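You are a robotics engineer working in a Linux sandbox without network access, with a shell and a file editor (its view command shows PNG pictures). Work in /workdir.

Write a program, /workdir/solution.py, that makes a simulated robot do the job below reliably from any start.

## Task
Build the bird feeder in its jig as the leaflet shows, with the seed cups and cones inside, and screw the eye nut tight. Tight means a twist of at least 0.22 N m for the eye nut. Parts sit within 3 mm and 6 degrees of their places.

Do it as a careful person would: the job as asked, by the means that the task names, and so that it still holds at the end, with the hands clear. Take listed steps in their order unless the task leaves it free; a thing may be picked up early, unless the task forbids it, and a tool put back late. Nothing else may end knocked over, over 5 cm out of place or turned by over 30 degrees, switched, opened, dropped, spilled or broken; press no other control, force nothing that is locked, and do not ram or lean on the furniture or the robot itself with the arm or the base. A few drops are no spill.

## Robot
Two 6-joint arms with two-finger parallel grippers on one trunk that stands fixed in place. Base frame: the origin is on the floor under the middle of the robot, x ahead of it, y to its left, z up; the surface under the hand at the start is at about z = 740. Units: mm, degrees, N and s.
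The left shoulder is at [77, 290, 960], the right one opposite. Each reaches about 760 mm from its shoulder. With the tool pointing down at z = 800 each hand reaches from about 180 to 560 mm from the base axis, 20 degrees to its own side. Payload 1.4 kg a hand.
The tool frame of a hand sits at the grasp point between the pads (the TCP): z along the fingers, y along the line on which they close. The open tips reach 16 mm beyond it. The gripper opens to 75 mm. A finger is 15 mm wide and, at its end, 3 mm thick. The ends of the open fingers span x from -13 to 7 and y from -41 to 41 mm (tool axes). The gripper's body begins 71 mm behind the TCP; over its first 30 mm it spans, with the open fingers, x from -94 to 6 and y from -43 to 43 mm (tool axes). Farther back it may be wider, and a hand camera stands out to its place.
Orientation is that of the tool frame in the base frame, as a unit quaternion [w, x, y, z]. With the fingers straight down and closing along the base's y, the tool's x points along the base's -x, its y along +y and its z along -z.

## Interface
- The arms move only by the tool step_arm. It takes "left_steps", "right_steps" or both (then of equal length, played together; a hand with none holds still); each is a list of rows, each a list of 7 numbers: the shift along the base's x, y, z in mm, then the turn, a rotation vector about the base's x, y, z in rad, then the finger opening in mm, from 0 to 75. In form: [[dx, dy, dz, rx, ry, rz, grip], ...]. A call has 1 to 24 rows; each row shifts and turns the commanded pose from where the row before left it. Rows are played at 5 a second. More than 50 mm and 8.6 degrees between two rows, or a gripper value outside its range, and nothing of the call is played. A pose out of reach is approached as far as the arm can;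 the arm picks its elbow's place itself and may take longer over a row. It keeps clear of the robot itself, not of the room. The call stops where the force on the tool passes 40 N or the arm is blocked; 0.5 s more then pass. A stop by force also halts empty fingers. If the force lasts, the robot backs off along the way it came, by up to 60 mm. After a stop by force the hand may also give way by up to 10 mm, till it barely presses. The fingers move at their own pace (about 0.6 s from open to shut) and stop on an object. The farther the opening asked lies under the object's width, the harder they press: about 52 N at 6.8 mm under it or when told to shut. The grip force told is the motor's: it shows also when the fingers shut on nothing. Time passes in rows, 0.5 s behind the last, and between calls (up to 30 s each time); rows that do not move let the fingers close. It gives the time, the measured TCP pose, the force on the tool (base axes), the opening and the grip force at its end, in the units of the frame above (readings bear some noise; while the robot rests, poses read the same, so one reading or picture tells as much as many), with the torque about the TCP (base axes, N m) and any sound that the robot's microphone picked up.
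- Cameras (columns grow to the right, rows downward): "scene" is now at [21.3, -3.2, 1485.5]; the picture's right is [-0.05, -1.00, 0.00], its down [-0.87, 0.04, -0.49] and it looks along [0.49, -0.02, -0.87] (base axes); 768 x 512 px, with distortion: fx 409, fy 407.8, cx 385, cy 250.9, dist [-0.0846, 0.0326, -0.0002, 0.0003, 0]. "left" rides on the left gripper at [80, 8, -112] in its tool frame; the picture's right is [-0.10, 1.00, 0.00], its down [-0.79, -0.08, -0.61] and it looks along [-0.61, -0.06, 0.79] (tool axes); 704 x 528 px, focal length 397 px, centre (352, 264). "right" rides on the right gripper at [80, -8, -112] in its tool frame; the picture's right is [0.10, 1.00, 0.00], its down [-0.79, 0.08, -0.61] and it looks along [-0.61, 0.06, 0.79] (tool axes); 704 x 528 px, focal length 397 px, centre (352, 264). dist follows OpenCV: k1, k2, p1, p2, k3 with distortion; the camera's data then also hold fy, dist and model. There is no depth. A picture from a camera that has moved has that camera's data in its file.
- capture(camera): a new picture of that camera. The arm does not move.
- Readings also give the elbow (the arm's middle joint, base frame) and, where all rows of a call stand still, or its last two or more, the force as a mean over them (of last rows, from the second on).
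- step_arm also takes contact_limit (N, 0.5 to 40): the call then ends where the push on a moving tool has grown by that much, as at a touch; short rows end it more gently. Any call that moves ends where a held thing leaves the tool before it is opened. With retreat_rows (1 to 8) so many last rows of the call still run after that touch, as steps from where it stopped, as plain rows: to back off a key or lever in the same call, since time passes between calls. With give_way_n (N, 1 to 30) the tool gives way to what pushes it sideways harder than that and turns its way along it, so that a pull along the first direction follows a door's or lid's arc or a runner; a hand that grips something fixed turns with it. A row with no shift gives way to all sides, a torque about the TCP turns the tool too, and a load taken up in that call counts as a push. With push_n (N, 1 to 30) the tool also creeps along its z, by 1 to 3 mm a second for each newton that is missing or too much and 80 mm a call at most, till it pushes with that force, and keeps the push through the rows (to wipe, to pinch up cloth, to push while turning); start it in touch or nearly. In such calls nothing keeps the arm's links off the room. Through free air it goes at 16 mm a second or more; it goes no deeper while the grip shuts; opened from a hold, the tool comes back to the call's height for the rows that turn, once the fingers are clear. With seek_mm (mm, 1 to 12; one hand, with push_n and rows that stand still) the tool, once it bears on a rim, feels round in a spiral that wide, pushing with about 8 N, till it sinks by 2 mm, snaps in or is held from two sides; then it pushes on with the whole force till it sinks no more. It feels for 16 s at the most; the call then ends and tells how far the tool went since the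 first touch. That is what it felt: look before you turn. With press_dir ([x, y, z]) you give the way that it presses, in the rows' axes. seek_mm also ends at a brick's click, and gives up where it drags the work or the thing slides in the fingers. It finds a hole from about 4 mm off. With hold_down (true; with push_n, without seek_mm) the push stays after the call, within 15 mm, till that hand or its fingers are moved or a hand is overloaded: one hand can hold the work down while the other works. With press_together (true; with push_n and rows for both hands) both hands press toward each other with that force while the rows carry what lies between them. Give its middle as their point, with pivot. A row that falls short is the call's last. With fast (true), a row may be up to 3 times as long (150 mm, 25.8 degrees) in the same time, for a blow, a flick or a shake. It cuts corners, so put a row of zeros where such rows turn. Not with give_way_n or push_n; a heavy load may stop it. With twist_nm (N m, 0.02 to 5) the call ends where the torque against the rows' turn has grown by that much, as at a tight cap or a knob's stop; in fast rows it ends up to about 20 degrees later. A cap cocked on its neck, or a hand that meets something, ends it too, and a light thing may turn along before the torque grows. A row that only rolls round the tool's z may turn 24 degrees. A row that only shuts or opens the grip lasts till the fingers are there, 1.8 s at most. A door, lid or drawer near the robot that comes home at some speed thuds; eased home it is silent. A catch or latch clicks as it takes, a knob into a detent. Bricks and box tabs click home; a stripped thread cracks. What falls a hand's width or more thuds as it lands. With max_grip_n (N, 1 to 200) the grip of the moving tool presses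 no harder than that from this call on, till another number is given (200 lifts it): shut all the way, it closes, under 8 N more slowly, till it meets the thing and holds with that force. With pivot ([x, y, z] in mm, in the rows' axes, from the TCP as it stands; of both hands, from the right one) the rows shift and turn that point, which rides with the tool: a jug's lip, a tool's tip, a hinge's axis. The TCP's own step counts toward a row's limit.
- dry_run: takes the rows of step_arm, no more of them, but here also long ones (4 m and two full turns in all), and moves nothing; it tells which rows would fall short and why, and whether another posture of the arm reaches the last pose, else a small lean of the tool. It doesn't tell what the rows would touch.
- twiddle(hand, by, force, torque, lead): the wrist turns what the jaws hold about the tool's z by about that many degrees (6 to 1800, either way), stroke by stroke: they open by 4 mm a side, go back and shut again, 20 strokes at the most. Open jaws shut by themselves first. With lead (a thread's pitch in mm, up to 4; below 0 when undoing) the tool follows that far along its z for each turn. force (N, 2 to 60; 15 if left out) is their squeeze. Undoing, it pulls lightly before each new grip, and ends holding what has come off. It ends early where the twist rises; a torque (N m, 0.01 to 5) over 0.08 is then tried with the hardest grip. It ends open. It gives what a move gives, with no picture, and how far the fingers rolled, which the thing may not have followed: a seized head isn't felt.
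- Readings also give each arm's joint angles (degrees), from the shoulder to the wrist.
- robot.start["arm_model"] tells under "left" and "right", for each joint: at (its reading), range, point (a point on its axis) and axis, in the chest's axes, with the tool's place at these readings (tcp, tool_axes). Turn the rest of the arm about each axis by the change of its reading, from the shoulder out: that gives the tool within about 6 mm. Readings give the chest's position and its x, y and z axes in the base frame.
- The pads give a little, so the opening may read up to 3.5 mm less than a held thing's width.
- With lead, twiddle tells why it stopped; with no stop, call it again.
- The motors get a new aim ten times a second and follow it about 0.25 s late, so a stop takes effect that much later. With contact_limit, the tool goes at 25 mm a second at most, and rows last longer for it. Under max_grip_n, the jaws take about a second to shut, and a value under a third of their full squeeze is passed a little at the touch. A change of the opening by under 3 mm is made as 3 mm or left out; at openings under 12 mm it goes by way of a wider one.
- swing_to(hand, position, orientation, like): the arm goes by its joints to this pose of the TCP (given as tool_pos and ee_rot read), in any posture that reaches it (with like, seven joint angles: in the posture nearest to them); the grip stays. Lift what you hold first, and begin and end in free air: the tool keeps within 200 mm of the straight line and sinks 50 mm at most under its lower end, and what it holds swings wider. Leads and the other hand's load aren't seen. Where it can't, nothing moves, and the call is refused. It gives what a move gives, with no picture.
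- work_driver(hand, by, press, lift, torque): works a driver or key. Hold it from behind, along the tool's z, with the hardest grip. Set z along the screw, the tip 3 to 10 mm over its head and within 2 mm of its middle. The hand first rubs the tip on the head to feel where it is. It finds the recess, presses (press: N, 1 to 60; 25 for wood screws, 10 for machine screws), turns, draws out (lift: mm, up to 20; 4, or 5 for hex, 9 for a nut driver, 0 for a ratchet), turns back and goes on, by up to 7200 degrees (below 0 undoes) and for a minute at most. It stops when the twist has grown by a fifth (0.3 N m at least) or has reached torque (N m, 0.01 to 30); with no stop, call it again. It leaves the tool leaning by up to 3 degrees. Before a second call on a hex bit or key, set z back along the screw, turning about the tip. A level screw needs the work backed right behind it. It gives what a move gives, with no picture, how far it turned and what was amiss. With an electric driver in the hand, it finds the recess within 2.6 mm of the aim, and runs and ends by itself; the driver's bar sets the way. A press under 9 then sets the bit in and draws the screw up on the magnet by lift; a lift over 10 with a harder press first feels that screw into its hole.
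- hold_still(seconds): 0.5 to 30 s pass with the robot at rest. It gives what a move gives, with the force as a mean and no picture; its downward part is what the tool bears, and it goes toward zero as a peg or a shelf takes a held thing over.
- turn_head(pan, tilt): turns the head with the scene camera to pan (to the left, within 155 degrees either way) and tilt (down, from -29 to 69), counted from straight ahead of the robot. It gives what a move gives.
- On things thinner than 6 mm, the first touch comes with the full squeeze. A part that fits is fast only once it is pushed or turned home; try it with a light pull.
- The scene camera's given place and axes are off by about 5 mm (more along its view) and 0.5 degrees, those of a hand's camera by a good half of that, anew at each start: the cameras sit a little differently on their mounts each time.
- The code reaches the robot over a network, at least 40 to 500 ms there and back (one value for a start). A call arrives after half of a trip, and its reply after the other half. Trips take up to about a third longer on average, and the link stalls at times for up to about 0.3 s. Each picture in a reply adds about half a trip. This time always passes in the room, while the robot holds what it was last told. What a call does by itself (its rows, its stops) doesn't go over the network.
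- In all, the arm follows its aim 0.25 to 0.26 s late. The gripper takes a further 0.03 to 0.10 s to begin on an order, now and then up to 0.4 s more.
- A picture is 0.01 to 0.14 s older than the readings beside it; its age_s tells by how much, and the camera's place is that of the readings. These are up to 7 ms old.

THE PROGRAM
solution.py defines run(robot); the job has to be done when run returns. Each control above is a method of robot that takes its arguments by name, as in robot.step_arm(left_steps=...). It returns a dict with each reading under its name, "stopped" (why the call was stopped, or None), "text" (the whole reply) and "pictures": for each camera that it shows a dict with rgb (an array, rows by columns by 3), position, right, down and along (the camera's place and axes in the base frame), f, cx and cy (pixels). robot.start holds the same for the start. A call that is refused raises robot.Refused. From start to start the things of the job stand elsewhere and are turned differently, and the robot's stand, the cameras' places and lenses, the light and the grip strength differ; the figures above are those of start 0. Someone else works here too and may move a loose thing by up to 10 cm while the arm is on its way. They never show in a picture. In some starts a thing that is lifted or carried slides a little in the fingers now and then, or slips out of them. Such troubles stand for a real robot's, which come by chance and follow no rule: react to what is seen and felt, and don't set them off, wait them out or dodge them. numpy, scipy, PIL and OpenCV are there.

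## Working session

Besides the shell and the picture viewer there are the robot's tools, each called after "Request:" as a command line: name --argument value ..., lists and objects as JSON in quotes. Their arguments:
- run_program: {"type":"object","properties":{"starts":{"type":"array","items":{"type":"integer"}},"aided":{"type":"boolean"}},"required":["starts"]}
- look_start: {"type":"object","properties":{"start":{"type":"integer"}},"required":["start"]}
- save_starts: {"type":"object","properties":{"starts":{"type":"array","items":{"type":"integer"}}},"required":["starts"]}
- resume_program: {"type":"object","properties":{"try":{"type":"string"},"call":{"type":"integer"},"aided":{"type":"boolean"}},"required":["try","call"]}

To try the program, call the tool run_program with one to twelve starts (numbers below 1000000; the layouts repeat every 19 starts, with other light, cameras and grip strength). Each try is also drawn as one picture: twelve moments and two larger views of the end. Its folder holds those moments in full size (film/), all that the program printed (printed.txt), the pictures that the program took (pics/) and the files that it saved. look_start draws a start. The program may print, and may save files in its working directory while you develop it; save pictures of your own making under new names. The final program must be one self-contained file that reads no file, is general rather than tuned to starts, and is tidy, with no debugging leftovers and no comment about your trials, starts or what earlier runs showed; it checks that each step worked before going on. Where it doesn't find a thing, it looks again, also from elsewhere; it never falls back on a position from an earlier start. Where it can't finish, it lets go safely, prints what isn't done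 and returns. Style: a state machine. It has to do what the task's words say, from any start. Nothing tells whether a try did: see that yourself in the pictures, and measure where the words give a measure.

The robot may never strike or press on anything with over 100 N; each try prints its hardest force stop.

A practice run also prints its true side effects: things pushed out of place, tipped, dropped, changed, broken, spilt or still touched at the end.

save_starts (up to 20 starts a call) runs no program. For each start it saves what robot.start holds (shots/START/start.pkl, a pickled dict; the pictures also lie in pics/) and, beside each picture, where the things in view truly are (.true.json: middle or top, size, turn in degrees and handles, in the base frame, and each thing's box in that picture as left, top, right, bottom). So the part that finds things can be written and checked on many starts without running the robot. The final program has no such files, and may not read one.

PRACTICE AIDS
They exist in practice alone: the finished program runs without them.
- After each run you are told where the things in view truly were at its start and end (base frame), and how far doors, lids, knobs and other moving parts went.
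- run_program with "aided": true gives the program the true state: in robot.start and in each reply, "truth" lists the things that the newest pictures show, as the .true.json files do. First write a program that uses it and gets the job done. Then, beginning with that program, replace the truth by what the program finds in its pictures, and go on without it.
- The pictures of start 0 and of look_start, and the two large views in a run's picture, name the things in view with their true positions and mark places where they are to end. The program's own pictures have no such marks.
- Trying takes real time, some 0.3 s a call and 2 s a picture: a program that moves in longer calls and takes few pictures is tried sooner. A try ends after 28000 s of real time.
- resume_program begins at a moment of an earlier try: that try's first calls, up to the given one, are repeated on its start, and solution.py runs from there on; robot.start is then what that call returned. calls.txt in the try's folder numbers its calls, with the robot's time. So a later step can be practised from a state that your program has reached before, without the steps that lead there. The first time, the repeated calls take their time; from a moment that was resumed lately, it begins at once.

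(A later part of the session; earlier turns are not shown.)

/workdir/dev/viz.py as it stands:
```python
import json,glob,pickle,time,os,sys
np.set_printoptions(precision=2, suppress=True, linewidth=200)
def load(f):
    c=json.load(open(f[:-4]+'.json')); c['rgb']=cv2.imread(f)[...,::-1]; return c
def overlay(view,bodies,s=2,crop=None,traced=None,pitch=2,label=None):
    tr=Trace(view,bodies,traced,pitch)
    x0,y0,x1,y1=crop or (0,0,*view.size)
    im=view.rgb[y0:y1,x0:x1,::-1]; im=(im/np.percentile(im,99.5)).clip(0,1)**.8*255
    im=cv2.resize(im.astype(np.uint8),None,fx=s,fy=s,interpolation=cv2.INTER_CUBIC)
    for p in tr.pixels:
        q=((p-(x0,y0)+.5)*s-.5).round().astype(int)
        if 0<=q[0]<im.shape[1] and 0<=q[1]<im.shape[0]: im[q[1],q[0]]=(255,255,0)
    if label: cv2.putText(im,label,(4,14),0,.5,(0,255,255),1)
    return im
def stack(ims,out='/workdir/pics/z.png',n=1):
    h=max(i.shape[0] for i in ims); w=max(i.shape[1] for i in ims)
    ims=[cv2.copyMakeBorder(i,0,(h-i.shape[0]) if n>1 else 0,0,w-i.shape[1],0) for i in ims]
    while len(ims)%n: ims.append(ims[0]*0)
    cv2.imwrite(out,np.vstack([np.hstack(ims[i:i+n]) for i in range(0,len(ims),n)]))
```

View /workdir/pics/z.png

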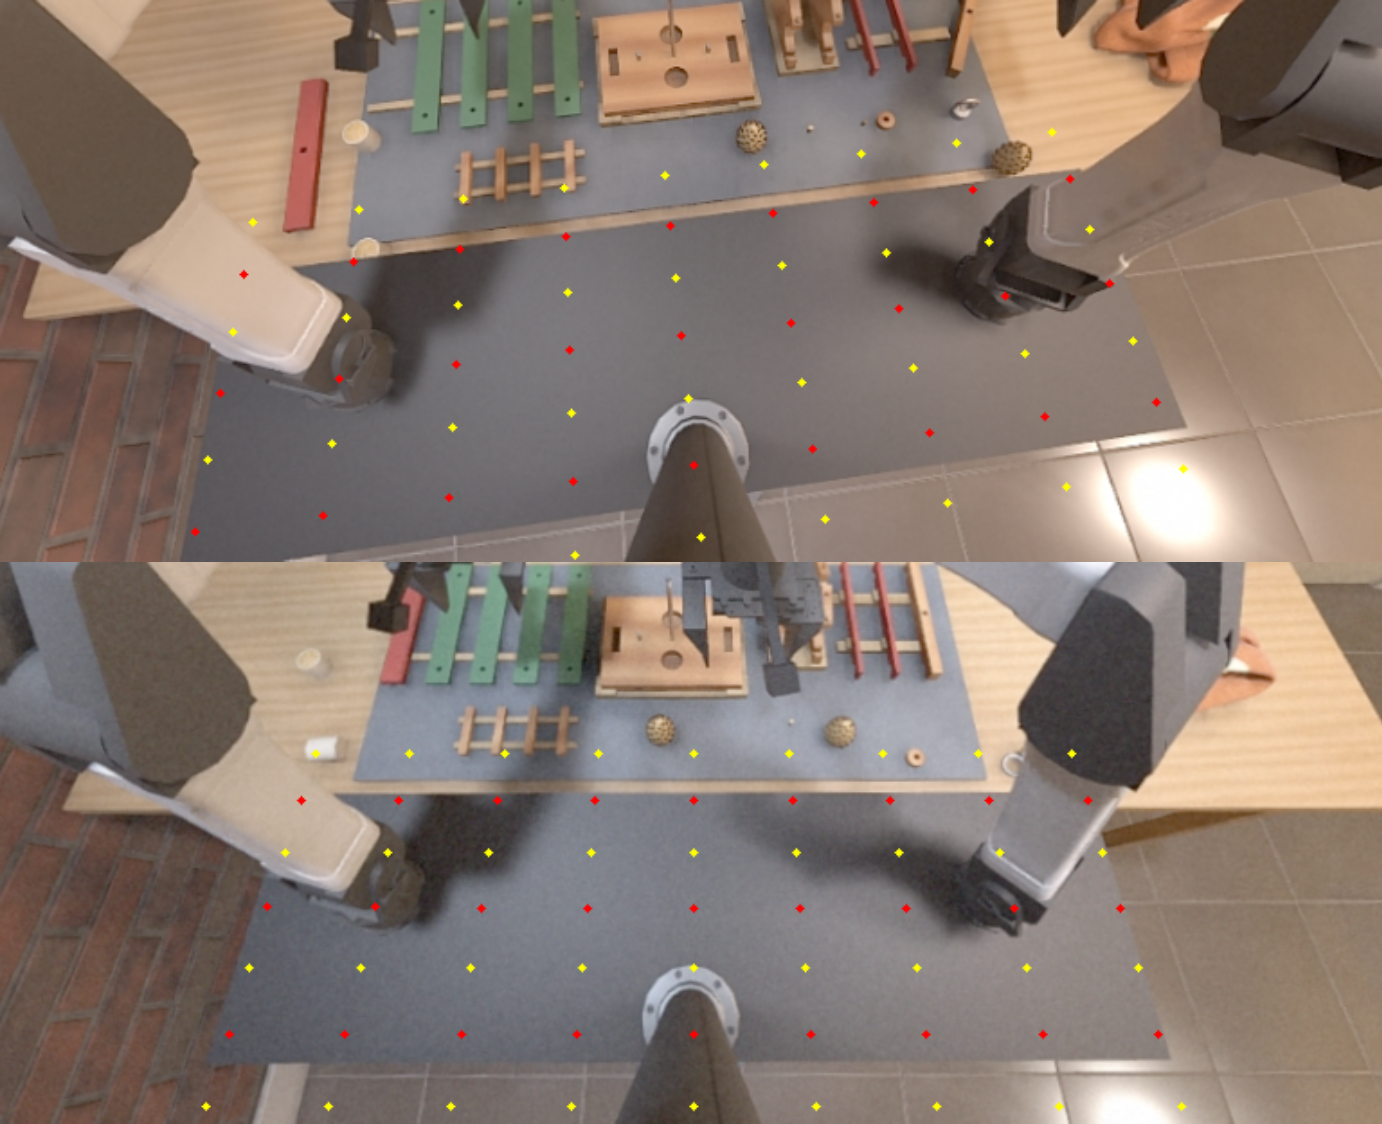

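View /workdir/pics/m.png

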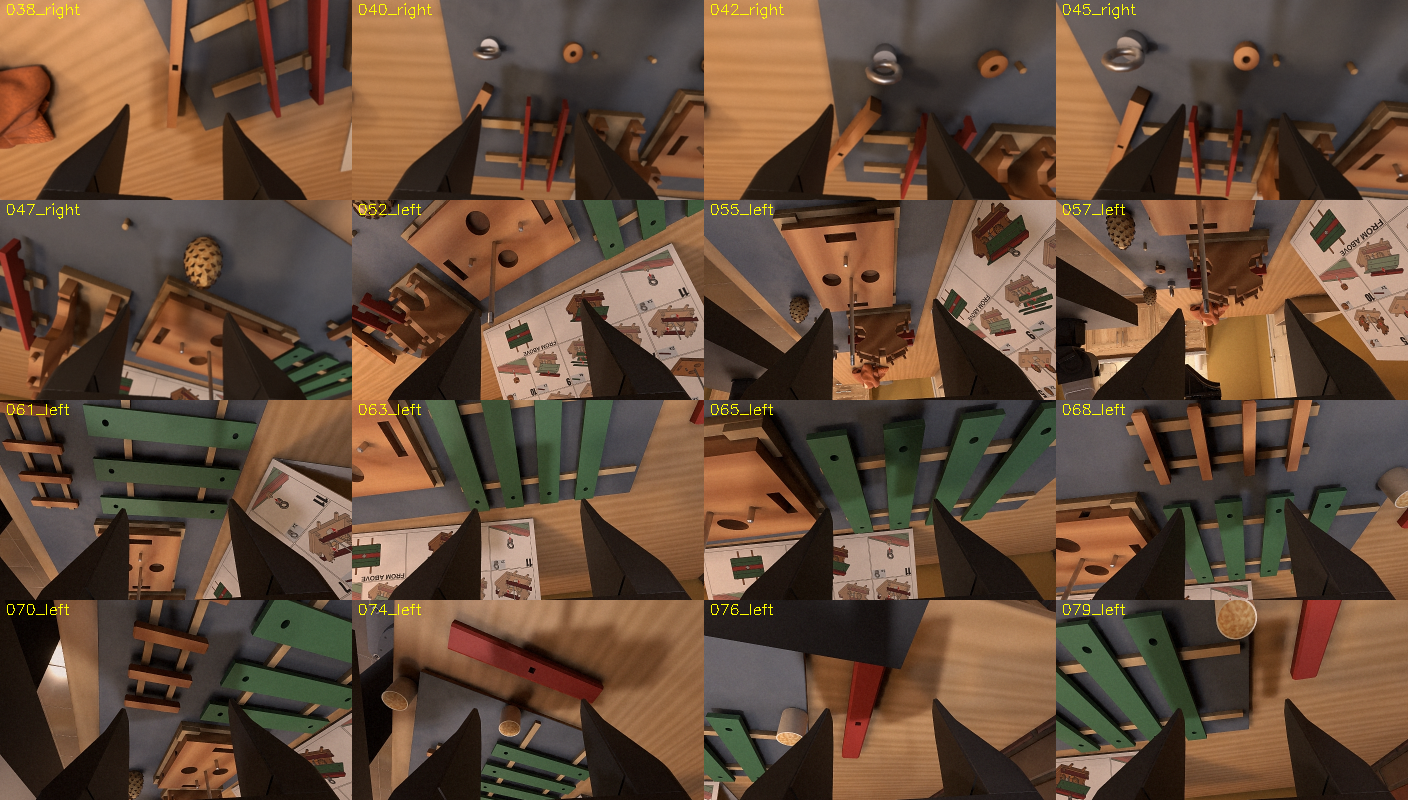

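```bash
cd /workdir
cat > dev/t10.py <<'EOF'
for f in('src/a_head.py','src/b_shapes.py','src/c_arm.py','src/e_vision.py','dev/model.py','dev/viz.py'): exec(open('/workdir/'+f).read())
par,PO=pickle.load(open('dev/par5.pkl','rb')); print({k:round(v,2) for k,v in par.items()})
for s in range(19):
    T={}
    for c in('scene','left','right'):
        for t in json.load(open(f'shots/{s}/pics/000_{c}.true.json'))['things']:
            if t['name'] in('ridge beam','ridge board','seed cup','seeded cone'): T[t['name'],tuple(t['centre'])]=(t['yaw'],t['tilt'],t['foot_top_z'])
    print(s,[(k[0][-5:],k[1],*v) for k,v in sorted(T.items())])
EOF
python3 dev/t10.py
```

```text
{'bx': np.float64(70.16), 'by': np.float64(95.21), 'sy': np.float64(78.01), 'sx': np.float64(20.13), 'sw': np.float64(6.16), 'cx': np.float64(31.99), 'cr': np.float64(15.24), 'cd': np.float64(14.96), 'py': np.float64(45.02), 'pz': np.float64(15.61), 'pr': np.float64(2.86), 'hy': np.float64(44.97), 'hz': np.float64(-9.75), 'hs': np.float64(5.15), 'rod': np.float64(146.65), 'rr': np.float64(2.9), 'jx': np.float64(78.26), 'jy': np.float64(103.11), 'jz': np.float64(-12.04), 'jl': np.float64(28.04), 'jm': np.float64(27.99), 'ox': 40, 'oy': np.float64(24.97), 'gpi': np.float64(65.7), 'gni': np.float64(58.56), 'gnb': np.float64(10.96), 'gpt': np.float64(24.44), 'gnt': 24, 'w1': np.float64(39.88), 'w1z': np.float64(29.22), 'w2': np.float64(31.99), 'w2z': np.float64(43.28), 'w3': np.float64(35.92), 'w3z': np.float64(59.38), 'e': np.float64(56.0), 'ez': np.float64(73.67), 'et': np.float64(84.43), 'rn': np.float64(7.66), 'rz': np.float64(103.91), 'rb': np.float64(85.19), 'p1': np.float64(49.98), 'p2': np.float64(19.36), 'pl': np.float64(9.15), 'gr': np.float64(2.92), 'grx': np.float64(75.29), 'gry': np.float64(40.77), 'grz':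 np.float64(16.0), 'sh': np.float64(78.14), 'sr': np.float64(3.5), 'bx0': np.float64(55.17), 'bw': np.float64(5.02), 'by0': np.float64(122.0), 'by1': np.float64(399.88), 'pbx': np.float64(17.5), 'pbw': np.float64(3.84), 'pby0': np.float64(125.34), 'pby1': np.float64(284.56), 'rn0': np.float64(71.2), 'rn1': np.float64(85.05), 'rnd': np.float64(8.56), 'rbx': np.float64(39.99), 'rbw': np.float64(8.1), 'rby0': np.float64(-375.11), 'rby1': np.float64(-235.25), 'rch': np.float64(8.96), 'rcw': np.float64(9.66), 'mx0': np.float64(-189.81), 'mx1': np.float64(149.44), 'my0': np.float64(-409.54), 'my1': np.float64(409.74), 'pgx': np.float64(-115.25), 'pg1': np.float64(-160.58), 'pg2': np.float64(-230.57), 'bn0': 71, 'bn1': 85, 'bnd': 5, 'bh': 3.5}
0 [(' beam', (485.0, -433.0, 770.0), 0.0, 0, [758.0, 782.0]), ('board', (436.0, 391.0, 756.0), 74.0, 15, [740.0, 772.0]), ('d cup', (285.0, 396.0, 760.0), -136.0, 0, [740.0, 779.0]), (' cone', (278.0, -449.0, 775.0), -178.0, 0, [748.0, 802.0])]
1 [(' beam', (535.0, -383.0, 770.0), 0.0, 0, [758.0, 782.0]), ('board', (476.0, 427.0, 752.0), -146.0, 4, [740.0, 765.0]), ('d cup', (372.0, -22.0, 768.0), -47.0, 0, [748.0, 787.0]), (' cone', (341.0, 52.0, 775.0), 55.0, 0, [748.0, 802.0])]
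2 [(' beam', (485.0, -433.0, 770.0), 0.0, 0, [758.0, 782.0]), ('board', (484.0, 363.0, 757.0), 133.0, 6, [740.0, 774.0]), ('d cup', (356.0, 376.0, 755.0), 179.0, 90, [738.0, 772.0]), (' cone', (263.0, 8.0, 775.0), -99.0, 0, [748.0, 802.0])]
3 [(' beam', (465.0, -425.0, 760.0), 162.0, 0, [748.0, 772.0]), ('board', (518.0, 428.0, 753.0), 89.0, 3, [740.0, 766.0]), ('d cup', (444.0, 458.0, 760.0), 61.0, 0, [740.0, 779.0]), (' cone', (354.0, -159.0, 775.0), 61.0, 0, [748.0, 802.0])]
4 [(' beam', (535.0, -483.0, 770.0), 0.0, 0, [758.0, 782.0]), ('board', (595.0, 278.0, 758.0), 12.0, 18, [740.0, 777.0]), ('d cup', (321.0, 359.0, 760.0), -157.0, 0, [740.0, 779.0]), (' cone', (320.0, -228.0, 775.0), -35.0, 0, [748.0, 802.0])]
5 [(' beam', (435.0, -283.0, 770.0), 0.0, 0, [758.0, 782.0]), ('board', (515.0, 514.0, 748.0), 177.0, 0, [740.0, 755.0]), ('d cup', (321.0, 560.0, 760.0), -58.0, 0, [740.0, 779.0]), (' cone', (238.0, 126.0, 775.0), 168.0, 0, [748.0, 802.0])]
6 [(' beam', (485.0, -283.0, 770.0), 0.0, 0, [758.0, 782.0]), ('board', (455.0, 530.0, 756.0), 62.0, 14, [740.0, 772.0]), ('d cup', (589.0, 531.0, 760.0), 165.0, 0, [740.0, 779.0]), (' cone', (339.0, -115.0, 775.0), -117.0, 0, [748.0, 802.0])]
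7 [(' beam', (415.0, -430.0, 760.0), -28.0, 0, [748.0, 772.0]), ('board', (332.0, 449.0, 748.0), -178.0, 0, [740.0, 755.0]), ('d cup', (189.0, 348.0, 760.0), 17.0, 0, [740.0, 779.0]), (' cone', (207.0, -416.0, 775.0), 2.0, 0, [748.0, 802.0])]
8 [(' beam', (575.0, -511.0, 760.0), -162.0, 0, [748.0, 772.0]), ('board', (438.0, 269.0, 761.0), 169.0, 3, [748.0, 774.0]), ('d cup', (483.0, 370.0, 760.0), 28.0, 0, [740.0, 779.0]), (' cone', (378.0, -47.0, 775.0), 173.0, 0, [748.0, 802.0])]
9 [(' beam', (457.0, -431.0, 755.0), -114.0, 90, [748.0, 762.0]), ('board', (469.0, 421.0, 756.0), -144.0, 18, [740.0, 772.0]), ('d cup', (313.0, 76.0, 768.0), -147.0, 0, [748.0, 787.0]), (' cone', (343.0, -492.0, 767.0), -10.0, 0, [740.0, 794.0])]
10 [(' beam', (435.0, -333.0, 770.0), 0.0, 0, [758.0, 782.0]), ('board', (435.0, 407.0, 764.0), 0.0, 0, [756.0, 771.0]), ('d cup', (366.0, 522.0, 760.0), -141.0, 0, [740.0, 779.0]), (' cone', (262.0, -195.0, 775.0), 139.0, 0, [748.0, 802.0])]
11 [(' beam', (485.0, -383.0, 770.0), 0.0, 0, [758.0, 782.0]), ('board', (339.0, 420.0, 751.0), 22.0, 15, [740.0, 763.0]), ('d cup', (491.0, 455.0, 760.0), 120.0, 0, [740.0, 779.0]), (' cone', (374.0, -239.0, 775.0), 58.0, 0, [748.0, 802.0])]
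12 [(' beam', (485.0, -483.0, 770.0), 0.0, 0, [758.0, 782.0]), ('board', (405.0, 333.0, 753.0), -118.0, 3, [740.0, 766.0]), ('d cup', (304.0, 346.0, 760.0), -27.0, 0, [740.0, 779.0]), (' cone', (232.0, -83.0, 767.0), -71.0, 0, [740.0, 794.0])]
13 [(' beam', (554.0, -356.0, 766.0), 155.0, 5, [746.0, 785.0]), ('board', (535.0, 407.0, 764.0), 0.0, 0, [756.0, 771.0]), ('d cup', (365.0, 501.0, 760.0), -35.0, 0, [740.0, 779.0]), (' cone', (348.0, -108.0, 775.0), 118.0, 0, [748.0, 802.0])]
14 [(' beam', (574.0, -534.0, 760.0), 43.0, 0, [748.0, 772.0]), ('board', (307.0, 243.0, 751.0), 90.0, 15, [740.0, 763.0]), ('d cup', (424.0, 335.0, 760.0), -57.0, 0, [740.0, 779.0]), (' cone', (354.0, -111.0, 775.0), 39.0, 0, [748.0, 802.0])]
15 [(' beam', (535.0, -433.0, 770.0), 0.0, 0, [758.0, 782.0]), ('board', (535.0, 307.0, 764.0), 0.0, 0, [756.0, 771.0]), ('d cup', (369.0, 364.0, 755.0), 1.0, 90, [735.0, 775.0]), (' cone', (605.0, 7.0, 775.0), 7.0, 0, [748.0, 802.0])]
16 [(' beam', (485.0, -383.0, 770.0), 0.0, 0, [758.0, 782.0]), ('board', (485.0, 357.0, 764.0), 0.0, 0, [756.0, 771.0]), ('d cup', (434.0, 432.0, 760.0), 160.0, 0, [740.0, 779.0]), (' cone', (331.0, -160.0, 775.0), -150.0, 0, [748.0, 802.0])]
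17 [(' beam', (435.0, -333.0, 770.0), 0.0, 0, [758.0, 782.0]), ('board', (496.0, 475.0, 752.0), -149.0, 5, [740.0, 765.0]), ('d cup', (319.0, 508.0, 760.0), -148.0, 0, [740.0, 779.0]), (' cone', (258.0, -26.0, 775.0), -174.0, 0, [748.0, 802.0])]
18 [(' beam', (485.0, -283.0, 770.0), 0.0, 0, [758.0, 782.0]), ('board', (478.0, 527.0, 751.0), -25.0, 15, [740.0, 763.0]), ('d cup', (277.0, 554.0, 760.0), 15.0, 0, [740.0, 779.0]), (' cone', (297.0, 9.0, 775.0), 146.0, 0, [748.0, 802.0])]
```

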